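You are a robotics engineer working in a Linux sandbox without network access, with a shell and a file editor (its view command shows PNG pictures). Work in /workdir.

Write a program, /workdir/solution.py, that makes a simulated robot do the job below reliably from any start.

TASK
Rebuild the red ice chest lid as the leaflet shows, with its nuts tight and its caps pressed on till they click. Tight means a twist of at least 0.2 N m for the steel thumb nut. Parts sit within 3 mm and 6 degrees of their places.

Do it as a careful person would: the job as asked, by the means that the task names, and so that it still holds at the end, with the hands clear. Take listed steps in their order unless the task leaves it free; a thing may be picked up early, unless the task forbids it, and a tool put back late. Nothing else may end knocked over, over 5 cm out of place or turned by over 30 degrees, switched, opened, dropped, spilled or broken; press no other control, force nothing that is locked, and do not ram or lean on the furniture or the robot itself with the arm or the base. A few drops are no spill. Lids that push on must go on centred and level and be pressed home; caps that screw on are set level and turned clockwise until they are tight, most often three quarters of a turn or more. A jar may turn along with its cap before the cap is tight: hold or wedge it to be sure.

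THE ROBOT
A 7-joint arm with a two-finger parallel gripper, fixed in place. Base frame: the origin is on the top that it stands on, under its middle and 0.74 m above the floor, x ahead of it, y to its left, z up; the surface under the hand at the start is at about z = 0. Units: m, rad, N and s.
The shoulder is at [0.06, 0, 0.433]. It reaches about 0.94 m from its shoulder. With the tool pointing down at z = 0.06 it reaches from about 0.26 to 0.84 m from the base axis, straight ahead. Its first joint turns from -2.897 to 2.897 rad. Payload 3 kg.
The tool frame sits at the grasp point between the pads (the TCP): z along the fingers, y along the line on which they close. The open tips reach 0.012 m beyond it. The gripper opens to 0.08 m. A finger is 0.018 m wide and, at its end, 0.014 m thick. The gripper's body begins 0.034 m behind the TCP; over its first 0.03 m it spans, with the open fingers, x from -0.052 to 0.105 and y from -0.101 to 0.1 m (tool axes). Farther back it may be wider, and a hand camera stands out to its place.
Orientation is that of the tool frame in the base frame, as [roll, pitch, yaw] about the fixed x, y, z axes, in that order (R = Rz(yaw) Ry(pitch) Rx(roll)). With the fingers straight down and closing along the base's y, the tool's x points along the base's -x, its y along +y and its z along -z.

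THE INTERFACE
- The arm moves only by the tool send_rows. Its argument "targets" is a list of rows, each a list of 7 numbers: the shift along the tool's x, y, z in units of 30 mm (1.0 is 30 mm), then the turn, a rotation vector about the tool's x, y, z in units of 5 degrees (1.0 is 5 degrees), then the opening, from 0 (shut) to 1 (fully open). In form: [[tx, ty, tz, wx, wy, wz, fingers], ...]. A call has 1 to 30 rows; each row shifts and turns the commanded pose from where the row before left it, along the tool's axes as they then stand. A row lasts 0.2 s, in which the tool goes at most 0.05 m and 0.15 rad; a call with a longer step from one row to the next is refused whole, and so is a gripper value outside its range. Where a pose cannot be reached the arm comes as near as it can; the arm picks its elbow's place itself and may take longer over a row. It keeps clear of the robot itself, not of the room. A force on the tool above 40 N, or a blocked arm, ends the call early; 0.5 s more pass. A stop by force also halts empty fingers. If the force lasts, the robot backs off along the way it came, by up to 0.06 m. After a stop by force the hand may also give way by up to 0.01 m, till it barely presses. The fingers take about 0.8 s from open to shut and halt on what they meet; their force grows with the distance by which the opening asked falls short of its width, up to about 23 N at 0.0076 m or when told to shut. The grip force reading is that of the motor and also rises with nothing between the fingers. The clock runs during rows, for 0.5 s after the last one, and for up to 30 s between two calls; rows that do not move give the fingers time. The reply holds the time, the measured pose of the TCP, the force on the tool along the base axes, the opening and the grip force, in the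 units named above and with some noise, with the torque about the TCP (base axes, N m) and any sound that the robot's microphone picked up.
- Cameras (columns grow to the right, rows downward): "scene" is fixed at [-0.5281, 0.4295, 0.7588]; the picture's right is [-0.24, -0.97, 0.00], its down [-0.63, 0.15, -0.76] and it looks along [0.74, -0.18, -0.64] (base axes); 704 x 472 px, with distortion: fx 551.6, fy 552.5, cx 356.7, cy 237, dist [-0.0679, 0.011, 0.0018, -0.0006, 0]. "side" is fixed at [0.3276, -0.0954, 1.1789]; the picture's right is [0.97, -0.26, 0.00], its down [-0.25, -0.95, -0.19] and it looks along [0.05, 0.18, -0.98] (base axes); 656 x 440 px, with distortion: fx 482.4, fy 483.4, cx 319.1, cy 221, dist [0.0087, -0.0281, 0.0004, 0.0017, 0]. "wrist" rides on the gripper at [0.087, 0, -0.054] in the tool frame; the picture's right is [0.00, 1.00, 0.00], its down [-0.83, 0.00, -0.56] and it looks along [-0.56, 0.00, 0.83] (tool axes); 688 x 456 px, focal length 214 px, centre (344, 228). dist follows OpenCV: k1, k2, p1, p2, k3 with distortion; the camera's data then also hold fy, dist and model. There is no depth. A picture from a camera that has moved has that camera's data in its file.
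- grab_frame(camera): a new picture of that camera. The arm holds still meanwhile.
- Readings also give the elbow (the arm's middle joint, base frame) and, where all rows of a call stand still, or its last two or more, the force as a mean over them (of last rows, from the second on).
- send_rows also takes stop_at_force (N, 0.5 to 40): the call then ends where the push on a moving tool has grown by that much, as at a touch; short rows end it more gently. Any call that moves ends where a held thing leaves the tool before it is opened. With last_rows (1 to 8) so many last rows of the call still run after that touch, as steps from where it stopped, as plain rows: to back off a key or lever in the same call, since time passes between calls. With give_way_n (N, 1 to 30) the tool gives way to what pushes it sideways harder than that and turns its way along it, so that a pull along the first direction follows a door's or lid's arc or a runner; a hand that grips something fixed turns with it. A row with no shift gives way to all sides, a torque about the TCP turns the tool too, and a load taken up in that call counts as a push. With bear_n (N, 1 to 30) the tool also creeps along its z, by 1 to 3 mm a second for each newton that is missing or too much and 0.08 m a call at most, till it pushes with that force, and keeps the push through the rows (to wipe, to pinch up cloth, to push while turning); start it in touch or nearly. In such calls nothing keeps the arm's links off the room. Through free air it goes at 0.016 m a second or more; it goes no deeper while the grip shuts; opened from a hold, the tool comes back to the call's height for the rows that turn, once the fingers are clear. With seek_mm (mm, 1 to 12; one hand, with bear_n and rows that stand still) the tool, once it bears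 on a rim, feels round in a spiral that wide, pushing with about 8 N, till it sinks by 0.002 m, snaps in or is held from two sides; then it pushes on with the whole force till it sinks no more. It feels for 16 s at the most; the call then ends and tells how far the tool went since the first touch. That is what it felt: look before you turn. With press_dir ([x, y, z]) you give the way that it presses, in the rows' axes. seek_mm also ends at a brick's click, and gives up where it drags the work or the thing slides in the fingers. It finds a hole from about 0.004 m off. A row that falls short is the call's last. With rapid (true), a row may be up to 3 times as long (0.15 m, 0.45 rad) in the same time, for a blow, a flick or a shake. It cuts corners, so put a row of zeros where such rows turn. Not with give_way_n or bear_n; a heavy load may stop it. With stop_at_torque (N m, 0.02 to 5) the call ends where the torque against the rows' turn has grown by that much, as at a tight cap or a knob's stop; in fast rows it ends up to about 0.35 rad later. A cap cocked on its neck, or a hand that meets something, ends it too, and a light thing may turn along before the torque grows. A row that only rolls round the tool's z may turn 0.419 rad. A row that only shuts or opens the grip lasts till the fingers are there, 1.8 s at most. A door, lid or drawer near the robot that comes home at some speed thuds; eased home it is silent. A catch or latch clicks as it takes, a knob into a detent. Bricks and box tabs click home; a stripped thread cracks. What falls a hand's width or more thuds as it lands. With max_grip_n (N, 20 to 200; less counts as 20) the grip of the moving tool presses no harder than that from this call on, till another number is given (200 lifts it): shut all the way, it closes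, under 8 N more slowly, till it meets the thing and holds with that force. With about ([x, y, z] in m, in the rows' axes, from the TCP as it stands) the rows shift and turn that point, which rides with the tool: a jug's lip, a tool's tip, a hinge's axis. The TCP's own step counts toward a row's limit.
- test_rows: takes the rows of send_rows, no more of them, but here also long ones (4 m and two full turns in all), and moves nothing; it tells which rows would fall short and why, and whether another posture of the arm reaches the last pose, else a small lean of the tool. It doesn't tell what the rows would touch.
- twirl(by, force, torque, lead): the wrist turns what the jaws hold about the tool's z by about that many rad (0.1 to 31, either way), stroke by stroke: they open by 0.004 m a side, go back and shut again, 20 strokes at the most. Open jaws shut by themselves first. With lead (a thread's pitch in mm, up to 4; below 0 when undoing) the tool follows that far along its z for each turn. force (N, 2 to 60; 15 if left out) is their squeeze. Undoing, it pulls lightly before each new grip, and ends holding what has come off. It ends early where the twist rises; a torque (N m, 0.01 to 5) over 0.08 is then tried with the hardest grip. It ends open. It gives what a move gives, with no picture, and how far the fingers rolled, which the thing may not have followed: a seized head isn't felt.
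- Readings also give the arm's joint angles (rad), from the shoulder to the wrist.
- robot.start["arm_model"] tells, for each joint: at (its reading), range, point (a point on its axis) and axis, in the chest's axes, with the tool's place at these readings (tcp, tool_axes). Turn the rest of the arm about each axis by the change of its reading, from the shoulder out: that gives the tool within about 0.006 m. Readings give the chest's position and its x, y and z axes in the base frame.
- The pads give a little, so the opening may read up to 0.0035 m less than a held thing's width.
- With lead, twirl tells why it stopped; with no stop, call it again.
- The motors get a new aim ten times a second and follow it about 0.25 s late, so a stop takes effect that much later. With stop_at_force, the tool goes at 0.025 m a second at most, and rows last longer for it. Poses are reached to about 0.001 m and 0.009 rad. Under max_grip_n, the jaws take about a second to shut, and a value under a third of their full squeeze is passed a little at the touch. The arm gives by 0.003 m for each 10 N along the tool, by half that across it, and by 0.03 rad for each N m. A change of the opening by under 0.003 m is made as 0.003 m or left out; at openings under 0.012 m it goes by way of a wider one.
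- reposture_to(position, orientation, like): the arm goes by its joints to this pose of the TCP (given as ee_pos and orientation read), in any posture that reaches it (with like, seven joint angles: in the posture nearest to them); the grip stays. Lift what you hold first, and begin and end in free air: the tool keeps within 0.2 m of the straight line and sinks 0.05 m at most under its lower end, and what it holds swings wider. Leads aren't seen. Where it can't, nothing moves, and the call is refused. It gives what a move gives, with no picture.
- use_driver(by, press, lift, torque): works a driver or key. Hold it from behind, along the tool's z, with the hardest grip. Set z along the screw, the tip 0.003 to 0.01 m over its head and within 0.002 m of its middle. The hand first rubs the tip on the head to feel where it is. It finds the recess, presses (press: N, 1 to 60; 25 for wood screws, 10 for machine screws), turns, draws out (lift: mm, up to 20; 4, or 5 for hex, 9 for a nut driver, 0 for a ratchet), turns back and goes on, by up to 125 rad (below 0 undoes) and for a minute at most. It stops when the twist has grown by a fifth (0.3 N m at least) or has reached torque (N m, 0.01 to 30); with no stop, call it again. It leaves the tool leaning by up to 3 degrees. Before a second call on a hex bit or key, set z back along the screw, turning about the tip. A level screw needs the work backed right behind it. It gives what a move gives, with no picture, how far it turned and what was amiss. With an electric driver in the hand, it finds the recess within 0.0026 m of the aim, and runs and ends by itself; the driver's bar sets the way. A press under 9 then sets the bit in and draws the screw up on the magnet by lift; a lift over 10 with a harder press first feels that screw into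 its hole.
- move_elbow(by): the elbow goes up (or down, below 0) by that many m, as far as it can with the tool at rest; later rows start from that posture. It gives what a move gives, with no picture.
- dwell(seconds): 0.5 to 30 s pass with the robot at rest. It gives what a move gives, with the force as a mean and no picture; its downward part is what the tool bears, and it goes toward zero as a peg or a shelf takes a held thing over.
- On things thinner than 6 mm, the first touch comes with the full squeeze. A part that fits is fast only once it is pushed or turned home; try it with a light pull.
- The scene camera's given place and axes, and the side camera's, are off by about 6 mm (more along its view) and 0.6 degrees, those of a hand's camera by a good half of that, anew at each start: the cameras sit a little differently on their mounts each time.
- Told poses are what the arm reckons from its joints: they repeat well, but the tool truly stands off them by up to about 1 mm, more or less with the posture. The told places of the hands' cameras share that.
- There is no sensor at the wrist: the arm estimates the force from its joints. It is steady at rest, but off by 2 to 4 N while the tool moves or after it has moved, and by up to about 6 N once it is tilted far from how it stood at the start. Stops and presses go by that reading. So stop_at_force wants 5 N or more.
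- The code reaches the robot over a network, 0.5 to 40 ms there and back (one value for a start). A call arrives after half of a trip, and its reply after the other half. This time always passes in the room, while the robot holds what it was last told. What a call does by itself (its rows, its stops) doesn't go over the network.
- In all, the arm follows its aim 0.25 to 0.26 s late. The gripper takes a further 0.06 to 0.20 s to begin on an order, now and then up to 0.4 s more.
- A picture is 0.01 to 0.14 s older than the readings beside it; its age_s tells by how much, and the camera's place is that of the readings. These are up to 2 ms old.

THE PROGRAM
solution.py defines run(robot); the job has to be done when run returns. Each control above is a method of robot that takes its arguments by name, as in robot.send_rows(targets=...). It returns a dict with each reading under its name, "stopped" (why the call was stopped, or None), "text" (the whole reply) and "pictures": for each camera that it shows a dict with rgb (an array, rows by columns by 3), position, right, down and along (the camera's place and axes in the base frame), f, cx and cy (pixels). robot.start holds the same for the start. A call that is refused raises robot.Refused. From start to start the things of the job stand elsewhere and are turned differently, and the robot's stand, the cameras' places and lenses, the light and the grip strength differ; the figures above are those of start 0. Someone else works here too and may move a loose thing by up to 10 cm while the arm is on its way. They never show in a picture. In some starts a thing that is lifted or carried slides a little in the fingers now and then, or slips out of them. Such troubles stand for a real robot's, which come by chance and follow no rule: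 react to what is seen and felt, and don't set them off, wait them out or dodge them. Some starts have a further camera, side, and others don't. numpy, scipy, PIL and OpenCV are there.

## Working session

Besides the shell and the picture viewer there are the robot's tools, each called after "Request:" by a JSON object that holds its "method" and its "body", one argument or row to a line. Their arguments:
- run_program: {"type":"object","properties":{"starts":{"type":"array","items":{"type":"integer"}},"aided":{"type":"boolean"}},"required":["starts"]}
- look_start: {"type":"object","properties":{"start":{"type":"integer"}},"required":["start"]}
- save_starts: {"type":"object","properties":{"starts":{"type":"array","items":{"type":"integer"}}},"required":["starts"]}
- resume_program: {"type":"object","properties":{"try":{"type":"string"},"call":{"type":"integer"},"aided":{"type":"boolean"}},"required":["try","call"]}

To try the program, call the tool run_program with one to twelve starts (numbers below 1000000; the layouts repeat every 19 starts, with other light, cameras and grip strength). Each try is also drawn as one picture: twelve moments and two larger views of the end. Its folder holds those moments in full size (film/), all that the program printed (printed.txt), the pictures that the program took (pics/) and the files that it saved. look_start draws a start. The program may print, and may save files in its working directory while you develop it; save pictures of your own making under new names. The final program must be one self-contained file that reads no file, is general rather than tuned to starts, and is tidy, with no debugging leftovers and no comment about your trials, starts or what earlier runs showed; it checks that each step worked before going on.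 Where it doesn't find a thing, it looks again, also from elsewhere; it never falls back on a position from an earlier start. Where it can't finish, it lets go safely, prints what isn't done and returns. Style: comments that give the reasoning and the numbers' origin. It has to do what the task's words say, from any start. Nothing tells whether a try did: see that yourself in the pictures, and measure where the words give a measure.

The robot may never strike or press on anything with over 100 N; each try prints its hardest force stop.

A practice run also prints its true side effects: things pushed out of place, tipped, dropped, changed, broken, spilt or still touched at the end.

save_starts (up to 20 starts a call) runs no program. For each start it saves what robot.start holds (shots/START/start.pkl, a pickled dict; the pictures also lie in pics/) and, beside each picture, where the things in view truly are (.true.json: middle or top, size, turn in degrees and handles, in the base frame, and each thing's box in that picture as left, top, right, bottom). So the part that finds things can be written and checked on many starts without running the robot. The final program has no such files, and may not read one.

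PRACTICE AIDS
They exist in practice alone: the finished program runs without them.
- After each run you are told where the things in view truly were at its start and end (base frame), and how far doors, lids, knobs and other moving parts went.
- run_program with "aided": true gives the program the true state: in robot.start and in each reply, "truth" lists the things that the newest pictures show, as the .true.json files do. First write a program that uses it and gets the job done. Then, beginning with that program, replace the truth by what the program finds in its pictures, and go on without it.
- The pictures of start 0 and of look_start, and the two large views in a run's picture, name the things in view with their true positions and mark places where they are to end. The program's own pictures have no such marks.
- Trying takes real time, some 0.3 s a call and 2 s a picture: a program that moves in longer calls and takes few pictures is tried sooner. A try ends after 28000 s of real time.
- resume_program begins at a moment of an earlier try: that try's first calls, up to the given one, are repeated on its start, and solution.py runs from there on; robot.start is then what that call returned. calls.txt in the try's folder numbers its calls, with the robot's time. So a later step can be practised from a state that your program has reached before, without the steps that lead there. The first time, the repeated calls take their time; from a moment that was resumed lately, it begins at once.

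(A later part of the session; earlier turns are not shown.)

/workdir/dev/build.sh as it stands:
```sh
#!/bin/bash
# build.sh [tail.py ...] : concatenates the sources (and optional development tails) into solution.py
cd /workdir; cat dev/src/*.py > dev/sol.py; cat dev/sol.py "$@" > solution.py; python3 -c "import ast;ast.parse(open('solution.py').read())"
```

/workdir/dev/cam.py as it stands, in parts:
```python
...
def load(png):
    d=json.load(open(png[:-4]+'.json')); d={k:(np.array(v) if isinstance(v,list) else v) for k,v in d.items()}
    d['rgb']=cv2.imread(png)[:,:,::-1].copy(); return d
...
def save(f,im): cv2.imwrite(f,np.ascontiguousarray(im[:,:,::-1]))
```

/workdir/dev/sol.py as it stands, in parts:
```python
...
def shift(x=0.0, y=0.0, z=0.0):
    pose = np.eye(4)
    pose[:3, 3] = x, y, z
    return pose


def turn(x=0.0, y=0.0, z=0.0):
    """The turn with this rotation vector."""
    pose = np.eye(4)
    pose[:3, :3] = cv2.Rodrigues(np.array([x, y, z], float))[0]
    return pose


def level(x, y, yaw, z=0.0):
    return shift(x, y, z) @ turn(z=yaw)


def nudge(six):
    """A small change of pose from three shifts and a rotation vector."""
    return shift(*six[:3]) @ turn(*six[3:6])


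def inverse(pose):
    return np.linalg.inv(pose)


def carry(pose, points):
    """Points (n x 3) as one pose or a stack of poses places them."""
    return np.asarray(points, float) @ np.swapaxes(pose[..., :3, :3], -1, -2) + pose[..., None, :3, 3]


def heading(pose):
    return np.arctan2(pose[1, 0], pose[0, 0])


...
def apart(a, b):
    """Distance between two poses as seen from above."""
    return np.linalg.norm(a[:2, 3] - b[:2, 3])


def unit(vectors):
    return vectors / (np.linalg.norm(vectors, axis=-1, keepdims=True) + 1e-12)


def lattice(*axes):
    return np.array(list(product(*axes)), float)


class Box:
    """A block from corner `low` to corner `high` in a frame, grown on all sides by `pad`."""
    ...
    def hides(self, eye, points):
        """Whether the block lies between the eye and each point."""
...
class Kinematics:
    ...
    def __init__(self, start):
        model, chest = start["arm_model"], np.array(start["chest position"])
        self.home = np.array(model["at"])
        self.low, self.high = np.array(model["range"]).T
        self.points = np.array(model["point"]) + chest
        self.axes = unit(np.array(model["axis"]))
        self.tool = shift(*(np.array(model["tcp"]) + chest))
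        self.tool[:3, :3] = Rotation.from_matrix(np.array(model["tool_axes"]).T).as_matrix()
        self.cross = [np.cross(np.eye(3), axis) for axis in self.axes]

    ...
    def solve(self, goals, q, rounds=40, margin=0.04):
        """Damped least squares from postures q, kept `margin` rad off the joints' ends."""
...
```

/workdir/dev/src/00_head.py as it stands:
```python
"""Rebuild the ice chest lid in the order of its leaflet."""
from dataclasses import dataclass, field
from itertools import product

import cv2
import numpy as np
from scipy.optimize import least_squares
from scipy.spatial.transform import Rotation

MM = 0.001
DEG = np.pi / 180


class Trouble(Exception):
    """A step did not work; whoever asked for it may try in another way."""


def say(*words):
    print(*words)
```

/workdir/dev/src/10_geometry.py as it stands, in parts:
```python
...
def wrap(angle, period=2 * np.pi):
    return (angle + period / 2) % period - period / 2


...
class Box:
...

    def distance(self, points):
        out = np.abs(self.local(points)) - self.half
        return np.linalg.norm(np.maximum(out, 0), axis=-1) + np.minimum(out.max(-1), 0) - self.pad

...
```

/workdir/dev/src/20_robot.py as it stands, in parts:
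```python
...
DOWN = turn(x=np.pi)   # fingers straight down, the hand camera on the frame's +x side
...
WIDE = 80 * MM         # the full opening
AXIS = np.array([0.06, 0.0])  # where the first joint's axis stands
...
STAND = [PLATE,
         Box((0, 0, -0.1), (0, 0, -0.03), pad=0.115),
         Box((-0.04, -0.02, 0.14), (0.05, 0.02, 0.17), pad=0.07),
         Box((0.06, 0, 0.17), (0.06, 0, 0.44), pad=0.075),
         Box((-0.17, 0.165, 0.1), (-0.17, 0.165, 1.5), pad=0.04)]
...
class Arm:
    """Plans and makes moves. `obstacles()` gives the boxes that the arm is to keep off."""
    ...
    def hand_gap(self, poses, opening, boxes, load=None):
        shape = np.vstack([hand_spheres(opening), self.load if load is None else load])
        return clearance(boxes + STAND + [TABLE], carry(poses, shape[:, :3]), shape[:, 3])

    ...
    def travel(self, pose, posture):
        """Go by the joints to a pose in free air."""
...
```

```bash
cd /workdir; cat > dev/src/30_shapes.py <<'E'
# ---------------------------------------------------------------------------
# The things of the job. Sizes are measured in the hand camera's pictures.
# ---------------------------------------------------------------------------

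def oblong(left, right, near, far):
    return np.array([(left, near), (right, near), (right, far), (left, far)], float)


def centred(width, length, x=0.0):
    return oblong(x - width / 2, x + width / 2, -length / 2, length / 2)


def circle(radius, x=0.0, y=0.0, sides=24):
    """A polygon whose sides touch the circle."""
    angles = np.arange(sides) * 2 * np.pi / sides
    return np.c_[np.cos(angles), np.sin(angles)] * radius / np.cos(np.pi / sides) + (x, y)


def along_outline(outline, z, spacing, corner=0.0):
    """Rows of (point, tangent, outward normal) along a counter-clockwise outline, and their sides."""
    rows, sides = [], []
    for side, (a, b) in enumerate(zip(outline, np.roll(outline, -1, 0))):
        length, (tx, ty) = np.linalg.norm(b - a) - 2 * corner, unit(b - a)
        count = max(1, round(length / spacing))
        for place in corner + (np.arange(count) + 0.5) / count * length:
            rows.append([(a[0] + tx * place, a[1] + ty * place, z), (tx, ty, 0), (ty, -tx, 0)])
            sides.append(side)
    return np.array(rows), np.array(sides)


class Solid:
    """A convex outline drawn out from z = low to z = high in a frame."""

    def __init__(self, outline, low, high, frame=np.eye(4), spacing=2 * MM):
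        count, up = len(outline), np.array([0, 0, 1.0])
        way = unit(np.roll(outline, -1, 0) - outline)
        normals = np.vstack([np.c_[way[:, 1], -way[:, 0], np.zeros(count)], -up, up])
        offsets = np.r_[(normals[:count, :2] * outline).sum(1), -low, high]
        rows, faces, creases = [], [], []
        for z, lid in ((low, count), (high, count + 1)):
            rim, sides = along_outline(outline, z, spacing)
            rows += list(rim)
            faces += [(side, lid) for side in sides]
            creases += [True] * len(rim)
        # Upright edges count only where they bound the picture: a drum has no others.
        steps = max(1, round((high - low) / spacing))
        for side, z in product(range(count), low + (np.arange(steps) + 0.5) / steps * (high - low)):
            before = (side - 1) % count
            rows.append([(*outline[side], z), up, unit(normals[side] + normals[before])])
            faces.append((before, side))
            creases.append(False)
        self.rows, self.faces, self.creases = np.array(rows) @ frame[:3, :3].T, np.array(faces), np.array(creases)
        self.rows[:, 0] += frame[:3, 3]
        self.normals = normals @ frame[:3, :3].T
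        self.offsets = offsets + self.normals @ frame[:3, 3]
        self.corners = carry(frame, [(*corner, z) for corner in outline for z in (low, high)])

    def edges(self, eye):
        facing = (self.normals @ eye > self.offsets)[self.faces].sum(1)
        return self.rows[(facing == 1) | ((facing == 2) & self.creases)]

    def covers(self, eye, points):
        """Whether each point lies in this solid, or behind it as seen from the eye."""
        inside = self.offsets + 0.1 * MM - points @ self.normals.T
        rate = (eye - points) @ self.normals.T
        reach = inside / np.where(np.abs(rate) < 1e-12, 1e-12, rate)
        return np.where(rate < 0, reach, 0).max(1).clip(0) < np.where(rate >= 0, reach, 1).min(1)


class Shape:
    """Solids, and marks such as holes on their upper faces. The origin is on the underside."""

    def __init__(self, solids, marks=()):
        self.solids = solids
        self.marks = np.concatenate([np.empty((0, 3, 3)), *marks])
        self.corners = np.vstack([np.empty((0, 3))] + [solid.corners for solid in solids])

    def edges(self, eye):
        """Rows of (point, tangent, outward normal) for all that shows from the eye."""
        rows = [self.marks]
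        for solid in self.solids:
            shown = solid.edges(eye)
            for other in self.solids:
                if other is not solid:
                    shown = shown[~other.covers(eye, shown[:, 0])]
            rows.append(shown)
        return np.concatenate(rows)

    def box(self, pose, pad=0.0):
        return Box(self.corners.min(0), self.corners.max(0), pose, pad)


def holes(z, *circles):
    return [along_outline(circle(*(np.array(hole) * MM), sides=12), z * MM, 1)[0] for hole in circles]


def block(left, right, near, far, low, high, spacing=2):
    return Solid(oblong(left, right, near, far) * MM, low * MM, high * MM, spacing=spacing * MM)


def drum(radius, low, high, frame=np.eye(4)):
    return Solid(circle(radius * MM), low * MM, high * MM, frame)


# The shell's frame: on the table under its middle, x along it and y toward its hinge side.
DECK = 26 * MM
POCKET_FLOOR = 6 * MM
STUD_TOP = 43 * MM
POCKETS = [(-88.5 * MM, 92 * MM), (-29.5 * MM, 66 * MM), (29.5 * MM, 66 * MM), (88.5 * MM, 92 * MM)]  # x, length
POCKET_WIDTH = 43 * MM
STUDS = np.array([(-85, 77), (85, 77), (0, -77)]) * MM
POSTS = lattice((-129, 129), (-32, 32)) * MM
RIM = along_outline(centred(292 * MM, 192 * MM), DECK, 6 * MM, corner=15 * MM)[0]
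POCKET_RIMS = [along_outline(centred(POCKET_WIDTH, length, x), DECK, 6 * MM, corner=4 * MM)[0] * [[1], [1], [-1]]
               for x, length in POCKETS]
SHELL_SIZE = np.array([148 * MM, 98 * MM, DECK])

KNUCKLE = shift(0, 25 * MM, 6 * MM) @ turn(y=np.pi / 2)
MOUNTING_HOLES = holes(8, (3.85, 0, 0), (2.9, -18, 0), (2.9, 18, 0))
SHAPES = {
    "long foam": Shape([block(-20.5, 20.5, -45, 45, 0, 30, 4)]),
    "short foam": Shape([block(-20.5, 20.5, -32, 32, 0, 30, 4)]),
    "hinge": Shape([block(-25, 25, -13, 20, 0, 8), drum(6, -25, -11.5, KNUCKLE), drum(6, 11.5, 25, KNUCKLE)],
                   MOUNTING_HOLES),
    "latch": Shape([block(-26, 26, -24, 13, 0, 8), block(-12.5, 12.5, -35, -24, 0, 15)], MOUNTING_HOLES),
    "nut": Shape([drum(12, 7, 18), drum(8, 0, 7)], holes(18, (3.5, 0, 0))),
    "liner": Shape([block(-141, 141, -52.5, 52.5, 0, 4, 6), block(-117, 117, -52.5, 52.5, 4, 16, 6),
                    block(-35, 35, -8, 8, 16, 32, 4)]),
    "cap": Shape([drum(8.75, 0, 17)]),
}
NEEDED = {"long foam": 2, "short foam": 2, "hinge": 2, "latch": 1, "nut": 3, "liner": 1, "cap": 4}
# The turn after which a part looks the same.
PERIOD = {"long foam": np.pi, "short foam": np.pi, "hinge": 2 * np.pi, "latch": 2 * np.pi, "liner": np.pi,
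          "nut": 0, "cap": 0}


E
cat > dev/src/40_vision.py <<'E'
# ---------------------------------------------------------------------------
# Seeing: pictures, and the fit of a shape's edges to them.
# ---------------------------------------------------------------------------

class Camera:
    """A lens at a pose whose axes are the picture's right, its down and the line of sight."""

    def __init__(self, picture):
        self.pose = shift(*picture["position"])
        axes = np.stack([picture["right"], picture["down"], picture["along"]], 1)
        self.pose[:3, :3] = Rotation.from_matrix(axes).as_matrix()
        self.focal = np.array([picture["f"], picture.get("fy", picture["f"])], float)
        self.centre = np.array([picture["cx"], picture["cy"]], float)
        self.dist = np.array(picture.get("dist", np.zeros(5)), float)
        self.size = np.array(picture["rgb"].shape[1::-1])

    @property
    def eye(self):
        return self.pose[:3, 3]

    def project(self, points, pose=None):
        """Pixels of points; those behind the lens or far off its axis land outside the picture."""
        pose = self.pose if pose is None else pose
        local = (points - pose[:3, 3]) @ pose[:3, :3]
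        flat = local[..., :2] / np.maximum(local[..., 2:], 1e-4)
        if self.dist.any():
            (k1, k2, p1, p2, k3), x, y = self.dist, flat[..., 0], flat[..., 1]
            r2 = np.minimum(x * x + y * y, 4.0)
            radial = 1 + r2 * (k1 + r2 * (k2 + r2 * k3))
            flat = np.stack([x * radial + 2 * p1 * x * y + p2 * (r2 + 2 * x * x),
                             y * radial + 2 * p2 * x * y + p1 * (r2 + 2 * y * y)], -1)
        return np.clip(flat * self.focal + self.centre, -3000, 3000)

    def meets(self, pixel, z):
        """Where a pixel's ray meets the level z; far away if it points upward."""
        flat = cv2.undistortPoints(((np.array(pixel) - self.centre) / self.focal).reshape(1, 1, 2),
                                   np.eye(3), self.dist)
        ray = self.pose[:3, :3] @ np.append(flat, 1)
        return self.eye + ray * (z - self.eye[2]) / min(ray[2], -1e-3)


def sample(image, pixels, outside=0):
    """An image's values at pixels given as rows x columns x 2."""
    return cv2.remap(image, pixels.astype(np.float32), None, cv2.INTER_LINEAR, borderValue=[outside] * 3)


def paint(mask, pixels, value):
    """Fill the convex hull of the pixels, to a sixteenth of a pixel."""
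    cv2.fillConvexPoly(mask, cv2.convexHull(np.rint(pixels * 16).astype(np.int32)), value, shift=4)


def past_hand(camera, opening, held=()):
    """The mask of pixels that look past the hand; `camera` stands in the tool frame.

    The outlines are those of the fingers and of the body's lower edge, 2 mm larger all round.
    """
    mask = np.ones(camera.size[::-1], np.uint8)
    for side in (-1, 1):
        pad = lattice((-11, 11), (-2, 16), (14, -8))
        root = np.vstack([pad[pad[:, 2] < 0], lattice((-14, 14), (0, 30), (-36,))])
        for corners in (pad, root):
            paint(mask, camera.project((corners * MM + (0, opening / 2, 0)) * (1, side, 1)), 0)
    for corners in held:
        paint(mask, camera.project(corners), 0)
    mask[int(camera.project(np.array([22 * MM, 0, -32 * MM]))[1]):] = 0
    return mask


class View(Camera):
    """A picture with its camera. `clear` marks the pixels that may be used."""

    def __init__(self, picture, mount=np.eye(4), clear=None):
        super().__init__(picture)
        self.told = self.pose
        self.pose = self.told @ mount
        self.rgb = picture["rgb"].astype(np.float32)
        self.clear = np.ones(self.rgb.shape[:2], np.uint8) if clear is None else clear

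    def shows(self, points, boxes=(), border=3):
        """Whether each point is in the picture, neither behind the hand nor behind a box."""
        clear = cv2.erode(self.clear, np.ones((2 * border + 1,) * 2, np.uint8), borderValue=0)
        shown = sample(clear, self.project(points)[None])[0] > 0
        for box in boxes:
            shown &= ~box.hides(self.eye, points)
        return shown

    @cached_property
    def redness(self):
        """log(red / green): about 0.7 on the wooden table, lit or shaded, and 0.1 on the parts."""
        soft = cv2.GaussianBlur(self.rgb, (0, 0), 0.8) + 3
        return np.log(soft[..., 0] / soft[..., 1])


class EdgeFit:
    """Moves a pose until the edges of a shape lie on edges in the pictures.

    `edges(view, pose)` gives rows of (point, tangent, outward normal) in the thing's own frame.
    `spread` tells for each of the six ways to move (about `pivot`) how far off the pose may be.
    With `bright`, the thing is known to be brighter than what lies outward of its edges.
    """

    STEP = 0.25  # pixels between the samples across an edge

    def __init__(self, views, edges, pose, spread, bright=False, pivot=None):
        self.views, self.edges, self.bright = views, edges, bright
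        self.free = np.flatnonzero(spread)
        self.spread = np.array(spread, float)[self.free]
        self.pivot = pose if pivot is None else pivot
        self.rest = inverse(self.pivot) @ pose
        self.change = np.zeros(len(self.free))   # in units of the spread
        self.support, self.count, self.matches = 0.0, 0, []
        self.doubt = self.spread.copy()
        self.search()
        for _ in range(3):
            self.refine()
        self.pose = self.moved(self.change)

    def moved(self, change):
        six = np.zeros(6)
        six[self.free] = change * self.spread
        return self.pivot @ nudge(six) @ self.rest

    def linearise(self, view):
        """Edge points, their pixels and normals there, and how the free moves shift them."""
        pose = self.moved(self.change)
        rows = self.edges(view, pose)
        points = rows[:, 0]
        pixels = view.project(carry(pose, points))
        along, outward = (view.project(carry(pose, points + rows[:, k] * 0.2 * MM)) - pixels for k in (1, 2))
        normals = unit(along[:, ::-1] * (1, -1))
        normals *= np.where((normals * outward).sum(1) < 0, -1, 1)[:, None]
        shifts = [((view.project(carry(self.moved(self.change + 0.01 * way), points)) - pixels) * normals).sum(1)
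                  for way in np.eye(len(self.free))]
        return points, pixels, normals, np.stack(shifts, 1) / 0.01

    def strengths(self, view, pixels, normals, reach):
        """How clear an edge is (0 to 1) at each offset, up to `reach` pixels, along each normal."""
        offsets = np.arange(-reach - 2, reach + 2.01, self.STEP)
        line = pixels[:, None] + offsets[:, None] * normals[:, None]
        along = (normals[:, ::-1] * (1, -1))[:, None]
        profile = sum(sample(view.rgb, line + k * along) for k in (-1.5, -0.5, 0.5, 1.5)) / 4
        slope = gaussian_filter1d(profile, 0.6 / self.STEP, axis=1, order=1) / self.STEP
        slope = np.maximum(-slope[..., 1], 0) * 1.7 if self.bright else np.linalg.norm(slope, axis=-1)
        cut = int(2 / self.STEP)
        # Grain and wood texture give 2 to 4 grey levels a pixel, a part's outline 10 and more.
        return (slope / (slope + 10))[:, cut:-cut]

    def search(self):
        """Try a grid over the three freest moves, so that the fit starts on the right edges."""
        found = [(view, *self.linearise(view)[1:]) for view in self.views]
        found = [item for item in found if len(item[1])]
        if not found:
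            return
        effect = np.percentile(np.abs(np.vstack([item[3] for item in found])), 90, axis=0)
        counts = np.where(effect >= np.sort(effect)[-3:][0], np.clip(np.ceil(effect), 1, 10), 0).astype(int)
        grid = lattice(*[np.arange(-count, count + 1) / max(count, 1) for count in counts])
        blur = max(0.5, (effect / np.maximum(counts, 1))[counts > 0].max() / 2)
        score = np.zeros(len(grid))
        for view, pixels, normals, shifts in found:
            reach = int(min(effect.sum() + 3, 60))
            strength = gaussian_filter1d(self.strengths(view, pixels, normals, reach), blur / self.STEP, axis=1)
            index = np.rint((grid @ shifts.T + reach) / self.STEP).astype(int).clip(0, strength.shape[1] - 1)
            score += strength[np.arange(len(pixels)), index].sum(1)
        self.change = grid[np.argmax(score * (1 - 0.02 * (grid ** 2).sum(1)))]

    def refine(self, reach=2):
        """Match each point with the clearest edge near it and solve for the least robust error."""
        self.matches, parts = [], []
        for view in self.views:
            points, pixels, normals, shifts = self.linearise(view)
            if not len(points):
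                continue
            strength = self.strengths(view, pixels, normals, reach)
            peak, rows = strength[:, 1:-1].argmax(1) + 1, np.arange(len(points))
            before, best, after = (strength[rows, peak + k] for k in (-1, 0, 1))
            weight = np.where((best >= before) & (best >= after) & (best > 0.2), best, 0)
            between = np.clip(0.5 * (before - after) / np.minimum(before - 2 * best + after, -1e-9), -1, 1)
            offsets = (peak + between) * self.STEP - reach
            parts.append((shifts, offsets, weight))
            good = weight > 0
            self.matches.append((view, points[good], (pixels + offsets[:, None] * normals)[good], normals[good]))
        if not parts:
            self.support, self.count = 0.0, 0
            return
        shifts, offsets, weight = (np.concatenate(column) for column in zip(*parts))
        step = np.zeros(len(self.free))
        for _ in range(6):
            trust = weight / (1 + ((offsets - shifts @ step) / 0.6) ** 2)
            normal = shifts.T @ (shifts * trust[:, None]) + np.eye(len(step))
            step = np.linalg.solve(normal, shifts.T @ (trust * offsets) - self.change)
        self.change = self.change + step
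        self.doubt = np.sqrt(np.diag(np.linalg.inv(normal))) * self.spread
        self.count = int(((weight > 0) & (np.abs(offsets - shifts @ step) < 0.8)).sum())
        self.support = self.count / len(offsets)


def calibrate(matches, mount, shell):
    """The hand camera's true place on its mount, and the shell's pose, from matched edges.

    Views from several sides part the two; the deck's known height fixes the scale.
    """
    def errors(x):
        moved, pose = nudge(x[:6] * MM), shell @ level(*x[6:] * MM)
        misses = [((view.project(carry(pose, points), view.told @ moved) - pixels) * normals).sum(1)
                  for view, points, pixels, normals in matches]
        return np.concatenate(misses + [x[:3] / 8, x[3:6] / 12])  # twice the mount's stated errors

    first = np.r_[mount[:3, 3], Rotation.from_matrix(mount[:3, :3]).as_rotvec(), 0, 0, 0] / MM
    x = least_squares(errors, first, loss="soft_l1", f_scale=0.3, diff_step=None, max_nfev=25).x
    return nudge(x[:6] * MM), shell @ level(*x[6:] * MM)


def contrast(image):
    """Local contrast, clipped so that no one bright thing outweighs a pattern."""
    return np.clip(image - cv2.GaussianBlur(image, (0, 0), 5), -0.15, 0.15)


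def shell_guesses(views, cell=4 * MM):
    """Likely poses of the shell, the best first: its pale deck and darker pockets seen from above."""
    xs = np.arange(-0.9, 0.9, cell)
    ground = np.stack([*np.meshgrid(xs, xs), np.full((len(xs),) * 2, DECK)], -1)
    maps = []
    for view in views:
        pixels = view.project(ground)
        seen = cv2.erode(sample(view.clear, pixels), np.ones((9, 9), np.uint8))
        maps.append(contrast(np.log(sample(view.rgb, pixels)[..., 1] + 4)) * seen)
    u, v = np.meshgrid(*[np.arange(-0.2, 0.2 + cell / 2, cell)] * 2)
    found = []
    for yaw in np.arange(0, 180, 3) * DEG:
        x, y = np.abs(u * np.cos(yaw) + v * np.sin(yaw)), np.abs(v * np.cos(yaw) - u * np.sin(yaw))
        pattern = ((x < SHELL_SIZE[0]) & (y < SHELL_SIZE[1])).astype(np.float32)
        for middle, length in POCKETS:
            pattern[(np.abs(x - middle) < POCKET_WIDTH / 2) & (y < length / 2)] = 0.6
        pattern = contrast(pattern)
        score = sum(np.maximum(cv2.filter2D(image, -1, pattern), 0) for image in maps) / (pattern ** 2).sum()
        for _ in range(3):
            _, best, _, (column, row) = cv2.minMaxLoc(score)
            found.append((best, level(xs[column], xs[row], yaw)))
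            cv2.circle(score, (column, row), 12, 0, -1)
    guesses = []
    for _, pose in sorted(found, key=lambda item: -item[0]):
        if all(apart(pose, other) > 0.05 for other in guesses):
            guesses.append(pose)
    return guesses


E
python3 - <<'E'
import re
p='/workdir/dev/src/00_head.py'; s=open(p).read()
s=s.replace("from itertools import product","from functools import cached_property\nfrom itertools import product").replace("from scipy.optimize","from scipy.ndimage import gaussian_filter1d\nfrom scipy.optimize")
open(p,'w').write(s)
E
bash dev/build.sh
cat > dev/t_cal.py <<'E'
import sys,glob,time,pickle; sys.path.insert(0,'dev')
from sol import *
from cam import load,save
np.set_printoptions(suppress=True,precision=3,linewidth=160)
d=pickle.load(open('shots/17/start.pkl','rb'))
t=time.time(); g=shell_guesses([View(p) for p in d['pictures'].values()]); print(time.time()-t,[(x[:2,3],heading(x)/DEG) for x in g[:2]])
fs=sorted(glob.glob('runs/004_start17/pics/*wrist.png'))[1:10]
T=shift(*d['ee_pos']); T[:3,:3]=Rotation.from_euler('xyz',d['orientation']).as_matrix()
lens=Camera(d['pictures']['wrist']); lens.pose=inverse(T)@lens.pose
clear=past_hand(lens,0.08)
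im=load(fs[0])['rgb'].copy(); im[clear==0]=im[clear==0]//2+np.array([0,60,0],np.uint8); save('/tmp/a.png',im)
rows=np.concatenate([RIM]+POCKET_RIMS)
edges=lambda v,p: rows[v.shows(carry(p,rows[:,0]))]
mount=np.eye(4); shell=g[0]@level(0.006,-0.005,0.03); M=[]
for f in fs[:9:2]:
    t=time.time()
    v=View(load(f),mount,clear)
    fit=EdgeFit([v],edges,shell,(0.015,0.015,0.004,0.01,0.01,4*DEG),bright=True)
    M+=fit.matches; t1=time.time()
    mount,shell=calibrate(M,mount,shell)
    print(fit.support,fit.count,fit.pose[:3,3],mount[:3,3]*1e3,Rotation.from_matrix(mount[:3,:3]).as_rotvec()/DEG,shell[:2,3]*1e3,heading(shell)/DEG,t1-t,time.time()-t1)
print(np.load('/tmp/k17.npy')[:10]*1e3)
E
python3 dev/t_cal.py
```

```text
1.9901049137115479 [(array([ 0.26 , -0.312]), np.float64(90.0)), (array([ 0.26 , -0.372]), np.float64(90.0))]
1.0 242 [ 0.264 -0.311 -0.003] [ 0.003  1.511 -3.019] [0.108 0.035 0.024] [ 262.651 -310.593] 89.91177744790149 0.12294220924377441 0.044506072998046875
0.9955156950672646 222 [ 0.26  -0.311 -0.   ] [ 0.768  0.124 -4.028] [0.099 0.047 0.028] [ 260.987 -309.772] 89.8995286936371 0.10396695137023926 0.035364627838134766
0.9958677685950413 241 [ 0.26 -0.31  0.  ] [ 0.612 -0.129 -4.105] [0.068 0.016 0.012] [ 260.664 -309.984] 89.89549395653837 0.107666015625 0.03968334197998047
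1.0 242 [ 0.261 -0.31   0.   ] [ 0.648 -0.245 -4.134] [ 0.049 -0.026  0.113] [ 260.719 -310.016] 89.78917076560683 0.11678624153137207 0.03337597846984863
1.0 224 [ 0.261 -0.31  -0.   ] [ 0.603 -0.376 -4.266] [ 0.01   0.054 -0.015] [ 260.769 -309.98 ] 89.91846358607222 0.09575319290161133 0.07401847839355469
[    0.35      1.183    -6.244     0.85      1.974     0.353     0.      260.742  -309.987 -1571.827]
```

View /tmp/a.png

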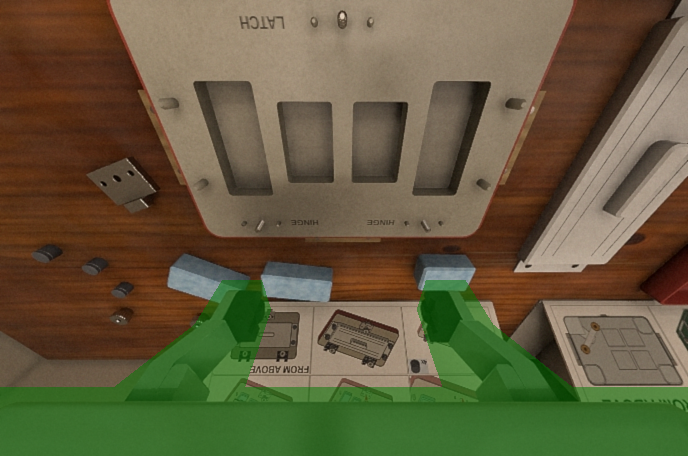

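```bash
cd /workdir; python3 -c "
import numpy as np; print(np.load('/tmp/kk17.npy')*1e3)"
cat > dev/src/45_finding.py <<'E'
@dataclass(eq=False)
class Part:
    kind: str
    pose: np.ndarray
    merit: float = 0.0   # how well it was seen

    def box(self, pad=0.0):
        return SHAPES[self.kind].box(self.pose, pad)


def outline_overlap(view, shape, pose, blob, corner):
    """Lay a shape's silhouette on a blob (a mask cut out at `corner`), middle on middle.

    Gives the share that they have in common and the pose that this shift implies.
    """
    hulls = [view.project(carry(pose, solid.corners)) - corner for solid in shape.solids]
    goal, slide = np.argwhere(blob).mean(0)[::-1], np.zeros(2)
    for _ in range(2):
        drawn = np.zeros(blob.shape, np.uint8)
        for hull in hulls:
            paint(drawn, hull + slide, 1)
        if not drawn.any():
            return 0.0, pose
        moments = cv2.moments(drawn, True)
        slide = slide + goal - np.array([moments["m10"], moments["m01"]]) / moments["m00"]
    middle = carry(pose, shape.corners).mean(0)
    moved = view.meets(view.project(middle) + slide, middle[2]) - middle
    return (blob & (drawn > 0)).sum() / (blob | (drawn > 0)).sum(), shift(*moved) @ pose


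def colour_suits(kind, colour):
    """`colour` is a blob's, as a share of the pale deck's in the same light."""
    blueness = np.log(colour[2] / colour[0])
    if "foam" in kind:
        return blueness > 0.35
    return blueness < 0.45


def spot_parts(view, known, deck_colour, kinds=NEEDED):
    """The parts that stand free on the wood in a view; `known` boxes are left out."""
    usable = view.clear.copy()
    for box in known:
        corners = box.corners()
        if ((corners - view.eye) @ view.pose[:3, 2] > 0.01).all():
            paint(usable, view.project(corners), 0)
    bare = view.redness < np.log(deck_colour[0] / deck_colour[1]) + 0.25
    mask = cv2.morphologyEx(bare.astype(np.uint8) & usable, cv2.MORPH_OPEN, np.ones((3, 3), np.uint8))
    count, labels, stats, middles = cv2.connectedComponentsWithStats(mask)
    found = []
    for label in range(1, count):
        left, top, width, height, area = stats[label]
        place = view.meets(middles[label], 0.01)
        if area < 40 or np.linalg.norm(place - view.eye) > 0.6:
            continue
        border = 4 + max(width, height) // 3
        blob = np.pad(labels[top:top + height, left:left + width] == label, border)
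        blob, corner = binary_fill_holes(blob), np.array([left, top]) - border
        colour = np.median(view.rgb[labels == label], axis=0) / deck_colour + 0.01
        best = (0.0, None, None)
        for kind in kinds:
            shape, first = SHAPES[kind], level(*place[:2], 0)
            size = cv2.contourArea(cv2.convexHull(view.project(carry(first, shape.corners)).astype(np.float32)))
            if not (colour_suits(kind, colour) and 0.45 < blob.sum() / (size + 1) < 1.8):
                continue
            first = outline_overlap(view, shape, first, blob, corner)[1]
            for yaw in np.arange(0, PERIOD[kind] + 0.01, 10 * DEG):
                middle = shift(*shape.corners.mean(0))
                share, pose = outline_overlap(view, shape, first @ middle @ turn(z=yaw) @ inverse(middle), blob, corner)
                if share > best[0]:
                    best = (share, kind, pose)
        if best[0] > 0.65:
            found.append(Part(best[1], best[2], best[0]))
            found[-1].colour = colour
    return found


E
cat > dev/src/50_bench.py <<'E'
# ---------------------------------------------------------------------------
# What stands where, and the looks that find it out.
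# ---------------------------------------------------------------------------

LEAFLET_LEAN = turn(x=60 * DEG)
LEAFLET_SIZE = (0.21, 0.306)   # half its width, and its length up the slope


class Bench:
    """The state of the workplace."""

    def __init__(self):
        self.nest = None       # the shell's pose between its cleats
        self.shell = None
        self.leaflet = None    # the middle of its lower edge
        self.sure_of_side = False
        self.loose = []        # parts on the table
        self.mounted = []      # parts on the shell, with poses in the shell's frame

    def furniture(self):
        """The leaflet, the neighbouring job and the two walls, all placed from the nest.

        Until the leaflet has been seen, it may be anywhere within 8 cm along and 3 cm across.
        """
        if self.nest is None:
            return []
        boxes = []
        for nest in [self.nest] + [self.nest @ turn(z=np.pi)] * (not self.sure_of_side):
            stand, along, across = ((self.leaflet, 0, 0) if self.leaflet is not None
                                    else (nest @ shift(y=0.236), 0.08, 0.03))
            half, length = LEAFLET_SIZE
            boxes += [Box((-half - along, 0, -0.2), (half + along, length, across), stand @ LEAFLET_LEAN, 6 * MM),
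                      Box((-0.8, 0, -0.2), (-0.29, length, 0.02), nest @ shift(y=0.236) @ LEAFLET_LEAN)]
        if self.sure_of_side:
            boxes += [Box((-1.2, -0.4, 0), (-0.39, 0.3, 0.05), self.nest),
                      Box((-2, 0.44, 0), (2, 0.6, 2), self.nest), Box((0.68, -2, 0), (0.8, 2, 2), self.nest)]
        return boxes

    def cleats(self):
        """The four strips of the nest, 12 mm high."""
        ends = [((-45, 99, 0), (45, 114, 12)), ((149, -38, 0), (164, 38, 12))]
        return [Box(np.array(low) * MM, np.array(high) * MM, self.nest @ turn(z=yaw))
                for (low, high), yaw in product(ends, (0, np.pi))]

    def shell_boxes(self):
        boxes = [Box(SHELL_SIZE * (-1, -1, 0), SHELL_SIZE, self.shell)]
        boxes += [Box((*xy, DECK), (*xy, STUD_TOP - 3 * MM), self.shell, 3 * MM) for xy in (*STUDS, *POSTS)]
        return boxes + self.mounted_boxes()

    def mounted_boxes(self):
        return [Box(solid.corners.min(0), solid.corners.max(0), self.shell @ part.pose)
                for part in self.mounted for solid in SHAPES[part.kind].solids]

    def obstacles(self, but=None):
        if self.shell is None:
            return []
        loose = [part.box(2 * MM) for part in self.loose if part is not but]
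        return self.furniture() + self.cleats() + self.shell_boxes() + loose

    def shell_edges(self, view, pose):
        """The deck's rim and the rims of its empty pockets, as far as they show."""
        rows = np.concatenate([RIM] + POCKET_RIMS)
        cover = [Box(-box.half, box.half, box.frame, 2 * MM) for box in self.mounted_boxes()]
        return rows[view.shows(carry(pose, rows[:, 0]), STAND + cover)]

    def note(self, seen):
        """Take in a sighting; of two at one place, the better one counts."""
        middle = seen.box().frame
        same = [part for part in self.loose if apart(part.box().frame, middle) < 0.018]
        if all(seen.merit > part.merit for part in same):
            self.loose = [part for part in self.loose if part not in same] + [seen]


class Eyes:
    """Aims the hand camera and keeps the bench up to date."""

    def __init__(self, arm, bench):
        self.arm, self.bench = arm, bench
        self.lens = Camera(arm.robot.start["pictures"]["wrist"])   # in the tool frame
        self.lens.pose = inverse(arm.pose) @ self.lens.pose
        self.mount = np.eye(4)
        self.deck_colour = np.ones(3)

    def snap(self, held=()):
        picture = self.arm.robot.grab_frame(camera="wrist")["pictures"]["wrist"]
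        return View(picture, self.mount, past_hand(self.lens, self.arm.opening, held))

    def aims(self, target, distances, tilts=(0, 20, -20, 40), rows=(130, 210)):
        """Tool poses that show the target in the picture's middle column, from all sides."""
        poses = []
        for distance, tilt, row, yaw in product(distances, tilts, rows, np.arange(0, 360, 30)):
            ray = self.lens.pose[:3, :3] @ unit(np.array([0, (row - self.lens.centre[1]) / self.lens.focal[1], 1]))
            poses.append(shift(*target) @ turn(z=yaw * DEG) @ DOWN @ turn(y=tilt * DEG)
                         @ shift(*-(self.lens.eye + distance * ray)))
        return np.array(poses)

    def sharpness(self, poses, points):
        """For each tool pose and each point on a level face, the pixels to a millimetre; 0 if unseen."""
        clear = cv2.erode(past_hand(self.lens, self.arm.opening), np.ones((25, 25), np.uint8), borderValue=0)
        local = carry(np.linalg.inv(poses), points)
        seen = sample(clear, self.lens.project(local)) > 0
        eyes = carry(poses, [self.lens.eye])[:, 0]
        for box in STAND + self.bench.furniture():
            seen &= ~box.hides(eyes[:, None], points)
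        distance = np.linalg.norm(points - eyes[:, None], axis=-1)
        steep = np.maximum(eyes[:, None, 2] - points[:, 2], 0) / distance
        return seen * self.lens.focal[0] * MM / distance * np.sqrt(steep)

    def look(self, poses, worth):
        """Take a picture from the worthiest of the poses that the arm can take with 12 mm to spare."""
        boxes = [Box(-box.half, box.half, box.frame, box.pad + 0.012) for box in self.bench.obstacles()]
        usable = (worth > 0) & (self.arm.hand_gap(poses, self.arm.opening, boxes) > 6 * MM)
        order = [i for i in np.argsort(-worth) if usable[i]]
        for first in range(0, min(len(order), 320), 16):
            batch = order[first:first + 16]
            postures, costs = self.arm.postures(poses[batch][:, None], self.arm.opening, boxes)
            gain = worth[batch] / worth[order[0]] - 0.15 * costs
            for k in [k for k in np.argsort(-gain) if np.isfinite(costs[k])][:3]:
                try:
                    self.arm.travel(poses[batch[k]], postures[k])
                except Trouble:
                    continue
                return self.snap()
        return None

    # -- the shell --

    def find_shell(self):
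        """Guess from the fixed cameras; where that misleads, add pictures from high above."""
        views = [View(picture) for camera, picture in self.arm.robot.start["pictures"].items() if camera != "wrist"]
        views.append(View(self.arm.robot.start["pictures"]["wrist"], clear=past_hand(self.lens, WIDE)))
        for bearings in ((), (0, 50, -50), (100, -100)):
            self.bench.nest = self.bench.shell = None
            for bearing in np.array(bearings) * DEG:
                poses = self.aims((AXIS[0] + 0.35 * np.cos(bearing), 0.35 * np.sin(bearing), 0), (0.45,), (0, -20))
                views += filter(None, [self.look(poses, np.ones(len(poses)))])
            for guess in shell_guesses(views)[:1 + bool(bearings)]:
                if self.study_shell(guess, views):
                    return
        raise Trouble("the lid shell was not found")

    def study_shell(self, guess, views):
        """Look at the shell from five sides, which also calibrates the camera's mount."""
        bench, matches, close, yaws = self.bench, [], [], []
        bench.nest = bench.shell = guess
        rims = np.concatenate([RIM[::4]] + [rim[::4] for rim in POCKET_RIMS])[:, 0]
        for distance in (0.26, 0.17, 0.15, 0.17, 0.15):
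            poses = self.aims((*bench.shell[:2, 3], DECK), (distance, distance + 0.04))
            worth = np.minimum(self.sharpness(poses, carry(bench.shell, rims)), 1.2).mean(1)
            for yaw in yaws:
                worth *= np.clip(np.abs(wrap(np.array([heading(pose) for pose in poses]) - yaw)), 0.1, 1.3)
            view = self.look(poses, worth)
            if view is None:
                continue
            yaws.append(heading(self.arm.pose))
            spread = (0.008, 0.008, 0.004, 0.005, 0.005, 2 * DEG) if matches else (0.03, 0.03, 0.004, 0, 0, 6 * DEG)
            fit = EdgeFit([view], bench.shell_edges, bench.shell, spread, bright=True)
            if fit.support < 0.7 or fit.count < 60:
                views.append(view)
                if not matches:
                    return False
                continue
            matches += fit.matches
            close.append(view)
            self.mount, bench.shell = calibrate(matches, self.mount, bench.shell)
            for view in close:
                view.pose = view.told @ self.mount
            if len(close) == 2:
                bench.shell, matches = self.hinge_side_out(close, matches)
            bench.nest = bench.shell
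        if len(close) < 3:
            return False
        ribs = carry(bench.shell, lattice((-0.059, 0, 0.059), np.linspace(-0.06, 0.06, 7), (DECK,)))
        self.deck_colour = np.median([colour for view in close for colour in
                                      sample(view.rgb, view.project(ribs)[None])[0][view.shows(ribs, STAND)]], axis=0)
        return True

    def hinge_side_out(self, views, matches):
        """Turn the shell's frame half round if its studs and pins stand where plain deck should be."""
        patch = lattice(np.arange(-5, 6) * MM, np.arange(-5, 6) * MM, (DECK,))
        marks = [(x + pin, y, 0) for (x, y), pin in product(STUDS, (-18 * MM, 0, 18 * MM))]
        roughness = []
        for pose in (self.bench.shell, self.bench.shell @ turn(z=np.pi)):
            patches = [(view, carry(pose, patch + mark)) for view, mark in product(views, marks)]
            greens = [sample(view.rgb, view.project(points)[None])[0, :, 1] for view, points in patches
                      if view.shows(points, STAND).all()]
            roughness.append(np.median([green.std() / green.mean() for green in greens] or [0]))
        self.bench.sure_of_side = True
        self.rough = roughness
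        if roughness[0] >= roughness[1]:
            return self.bench.shell, matches
        return self.bench.shell @ turn(z=np.pi), [(view, points * (-1, -1, 1), *rest) for view, points, *rest in matches]

    # -- the table --

    def table_points(self, cell):
        """Points of the table, between the neighbouring job and the walls, that the arm might reach."""
        points = carry(self.bench.nest, lattice(np.arange(-0.36, 0.67, cell), np.arange(-0.38, 0.43, cell), (0.01,)))
        taken = np.any([box.distance(points) < 0 for box in STAND + self.bench.furniture() + self.bench.shell_boxes()], 0)
        return points[~taken & (np.linalg.norm(points[:, :2] - AXIS, axis=1) < 0.95)]

    def survey(self, enough=0.5):
        """Pictures that show all of the table with `enough` pixels to a millimetre."""
        points = self.table_points(0.04)
        poses = np.concatenate([self.aims(target, (0.3,), (0, -20, 30), (170,))[k % 2::2]
                                for k, target in enumerate(self.table_points(0.12))])
        poses = poses[self.arm.hand_gap(poses, self.arm.opening, self.bench.obstacles()) > 0.02]
        covers = self.sharpness(poses, points) > enough
        wanted, views = np.ones(len(points), bool), []
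        while len(views) < 14:
            worth = (covers & wanted).sum(1).astype(float)
            view = self.look(poses, worth * (worth >= 2))
            if view is None:
                break
            wanted &= self.sharpness(self.arm.pose[None], points)[0] < 0.95 * enough
            views.append(view)
        self.left = points[wanted]
        return views


E
python3 - <<'E'
p='/workdir/dev/src/00_head.py'; s=open(p).read()
s=s.replace("import gaussian_filter1d","import binary_fill_holes, gaussian_filter1d")
open(p,'w').write(s)
p='/workdir/dev/src/10_geometry.py'; s=open(p).read()
s=s.replace('''    def distance(self, points):''','''    def corners(self):
        return carry(self.frame, lattice((-1, 1), (-1, 1), (-1, 1)) * (self.half + self.pad))

    def distance(self, points):''')
open(p,'w').write(s)
E
cat > dev/tail_survey.py <<'E'
def run(robot):
    import pickle, time
    np.set_printoptions(suppress=True, precision=3, linewidth=160)
    bench = Bench(); arm = Arm(robot, bench.obstacles); eyes = Eyes(arm, bench)
    log = []
    grab = robot.grab_frame
    class R:
        def __getattr__(self, k): return getattr(robot, k)
        def grab_frame(self, camera):
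            r = grab(camera=camera); log.append((r["pictures"]["wrist"], r.get("truth"), arm.opening, arm.pose)); return r
    arm.robot = R()
    t = time.process_time()
    try:
        eyes.find_shell()
        n = len(log)
        print("shell", bench.shell[:2, 3], heading(bench.shell) / DEG, np.array(eyes.rough), "mount", eyes.mount[:3, 3] * 1e3,
              Rotation.from_matrix(eyes.mount[:3, :3]).as_rotvec() / DEG, eyes.deck_colour, n, time.process_time() - t)
        views = eyes.survey()
        print(len(views), len(eyes.left), time.process_time() - t, arm.reading["t"])
    finally:
        pickle.dump(dict(log=log, mount=eyes.mount, shell=bench.shell, deck=eyes.deck_colour, lens=eyes.lens.pose), open("survey.pkl", "wb"))
E
bash dev/build.sh dev/tail_survey.py
```

```text
[ 0.34976341 -0.33607376 -4.01200357  0.84970024  1.9735188   0.35336588]
```

Request:
{"method": "run_program", "body": {
  "starts": [17,3],
  "aided": true
}}

```text
start 17: the program ran to its end; ended at 57 s after 33 calls; force stops 0; side effects: none; picture: runs/008_start17/film.png
truly, at the start (base frame, m): long foam block middle [0.439, -0.49, 0.015], turned -31.0 degrees; short foam block middle [0.423, -0.178, 0.015], turned -1.0 degrees; short foam block middle [0.112, -0.568, 0.015], turned -55.0 degrees; long foam block middle [0.44, -0.371, 0.015], turned -9.0 degrees; lid liner middle [0.293, -0.025, 0.016], turned 0.0 degrees; hinge leaf middle [0.065, -0.368, 0.006], turned -161.0 degrees; hinge leaf middle [0.195, -0.723, 0.006], turned 123.0 degrees; latch catch middle [0.306, -0.535, 0.008], turned 108.0 degrees; steel thumb nut middle [0.54, -0.545, 0.009], turned -131.0 degrees; steel thumb nut middle [0.526, -0.664, 0.009], turned 66.0 degrees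; steel thumb nut middle [-0.011, -0.402, 0.009], turned -29.0 degrees; press cap middle [0.396, -0.686, 0.009], turned -70.0 degrees; press cap middle [0.086, -0.302, 0.009], turned -107.0 degrees; press cap middle [0.465, -0.63, 0.009], turned -105.0 degrees; press cap middle [0.418, -0.639, 0.009], turned 142.0 degrees; lid shell middle [0.26, -0.31, 0.022], turned -90.0 degrees
truly, at the end (base frame, m): long foam block middle [0.439, -0.49, 0.015], turned -31.0 degrees; short foam block middle [0.423, -0.178, 0.015], turned -1.0 degrees; short foam block middle [0.112, -0.568, 0.015], turned -55.0 degrees; long foam block middle [0.44, -0.371, 0.015], turned -9.0 degrees; lid liner middle [0.293, -0.025, 0.016], turned 0.0 degrees; hinge leaf middle [0.065, -0.368, 0.006], turned -161.0 degrees; hinge leaf middle [0.195, -0.723, 0.006], turned 123.0 degrees; latch catch middle [0.306, -0.535, 0.008], turned 108.0 degrees; steel thumb nut middle [0.54, -0.545, 0.009], turned -131.0 degrees; steel thumb nut middle [0.526, -0.664, 0.009], turned 66.0 degrees; steel thumb nut middle [-0.011, -0.402, 0.009], turned -29.0 degrees; press cap middle [0.396, -0.686, 0.009], turned -70.0 degrees; press cap middle [0.086, -0.302, 0.009], turned -107.0 degrees; press cap middle [0.465, -0.63, 0.009], turned -105.0 degrees; press cap middle [0.418, -0.639, 0.009], turned 142.0 degrees
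shell [ 0.261 -0.31 ] -89.6904496074468 [0.019 0.185] mount [ 0.079 -0.604 -4.197] [-0.026  0.249 -0.319] [127.438 112.293  90.979] 5 4.252748829
9 11 6.439200691 57.1

start 3: the program ran to its end; ended at 104 s after 54 calls; force stops 4, the hardest at 40 N; side effects: none; picture: runs/008_start3/film.png
truly, at the start (base frame, m): long foam block middle [0.361, 0.505, 0.015], turned 166.0 degrees; short foam block middle [-0.207, 0.418, 0.015], turned 98.0 degrees; short foam block middle [0.158, 0.445, 0.015], turned -108.0 degrees; long foam block middle [0.051, 0.436, 0.015], turned -43.0 degrees; lid liner middle [-0.284, 0.2, 0.016], turned 84.0 degrees; hinge leaf middle [0.333, 0.248, 0.006], turned 52.0 degrees; hinge leaf middle [0.46, 0.208, 0.006], turned 23.0 degrees; latch catch middle [0.247, 0.262, 0.008], turned -131.0 degrees; steel thumb nut middle [0.222, 0.079, 0.009], turned -166.0 degrees; steel thumb nut middle [0.316, 0.394, 0.009], turned 149.0 degrees; steel thumb nut middle [0.252, 0.35, 0.009], turned 161.0 degrees; press cap middle [0.187, 0.358, 0.009], turned 121.0 degrees; press cap middle [0.355, 0.164, 0.009], turned -69.0 degrees; press cap middle [0.278, 0.479, 0.009], turned -4.0 degrees; press cap middle [0.304, 0.072, 0.009], turned 111.0 degrees; lid leaflet middle [0.007, 0.596, 0.133], turned 0.0 degrees
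truly, at the end (base frame, m): long foam block middle [0.361, 0.505, 0.015], turned 166.0 degrees; short foam block middle [-0.207, 0.418, 0.015], turned 98.0 degrees; short foam block middle [0.158, 0.445, 0.015], turned -108.0 degrees; long foam block middle [0.051, 0.436, 0.015], turned -43.0 degrees; lid liner middle [-0.284, 0.2, 0.016], turned 84.0 degrees; hinge leaf middle [0.333, 0.248, 0.006], turned 52.0 degrees; hinge leaf middle [0.46, 0.208, 0.006], turned 23.0 degrees; latch catch middle [0.247, 0.262, 0.008], turned -131.0 degrees; steel thumb nut middle [0.222, 0.079, 0.009], turned -166.0 degrees; steel thumb nut middle [0.316, 0.394, 0.009], turned 149.0 degrees; steel thumb nut middle [0.252, 0.35, 0.009], turned 161.0 degrees; press cap middle [0.187, 0.358, 0.009], turned 121.0 degrees; press cap middle [0.355, 0.164, 0.009], turned -69.0 degrees; press cap middle [0.278, 0.479, 0.009], turned -4.0 degrees; press cap middle [0.304, 0.072, 0.009], turned 111.0 degrees
shell [0.009 0.261] -0.12398782738013316 [0.177 0.024] mount [-0.094 -0.6    4.656] [-0.072 -0.159  0.015] [120.    116.5    99.102] 5 5.415685474
11 27 13.218535775 103.6
```

```bash
cd /workdir; cut -c1-260 runs/008_start3/calls.txt | head -60
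```

```text
1 4.1 s reposture_to
2 11.3 s reposture_to
3 11.3 s grab_frame
4 14.8 s reposture_to
5 17.8 s reposture_to
6 17.8 s grab_frame
7 22.7 s reposture_to
8 22.7 s grab_frame
9 28.0 s reposture_to
10 29.0 s reposture_to
11 29.0 s grab_frame
12 33.8 s reposture_to
13 33.8 s grab_frame
14 37.9 s reposture_to
15 37.9 s grab_frame
16 40.6 s reposture_to
17 40.6 s grab_frame
18 41.9 s reposture_to
19 43.0 s reposture_to
20 45.0 s reposture_to
21 47.0 s reposture_to
22 48.1 s reposture_to
23 48.2 s grab_frame
24 52.6 s reposture_to
25 55.0 s reposture_to
26 57.2 s reposture_to
27 59.5 s reposture_to
28 61.7 s reposture_to
29 61.7 s grab_frame
30 63.8 s reposture_to
31 65.8 s reposture_to
32 67.7 s reposture_to
33 67.8 s grab_frame
34 69.0 s reposture_to
35 70.0 s reposture_to
36 72.0 s reposture_to
37 74.0 s reposture_to
38 74.0 s grab_frame
39 76.0 s reposture_to
40 76.0 s grab_frame
41 81.0 s reposture_to
42 81.0 s grab_frame
43 83.0 s reposture_to
44 89.2 s reposture_to
45 89.2 s grab_frame
46 91.6 s reposture_to
47 94.0 s reposture_to
48 96.8 s reposture_to
49 98.8 s reposture_to
50 98.8 s grab_frame
51 101.6 s reposture_to
52 103.6 s reposture_to
53 103.7 s grab_frame
```

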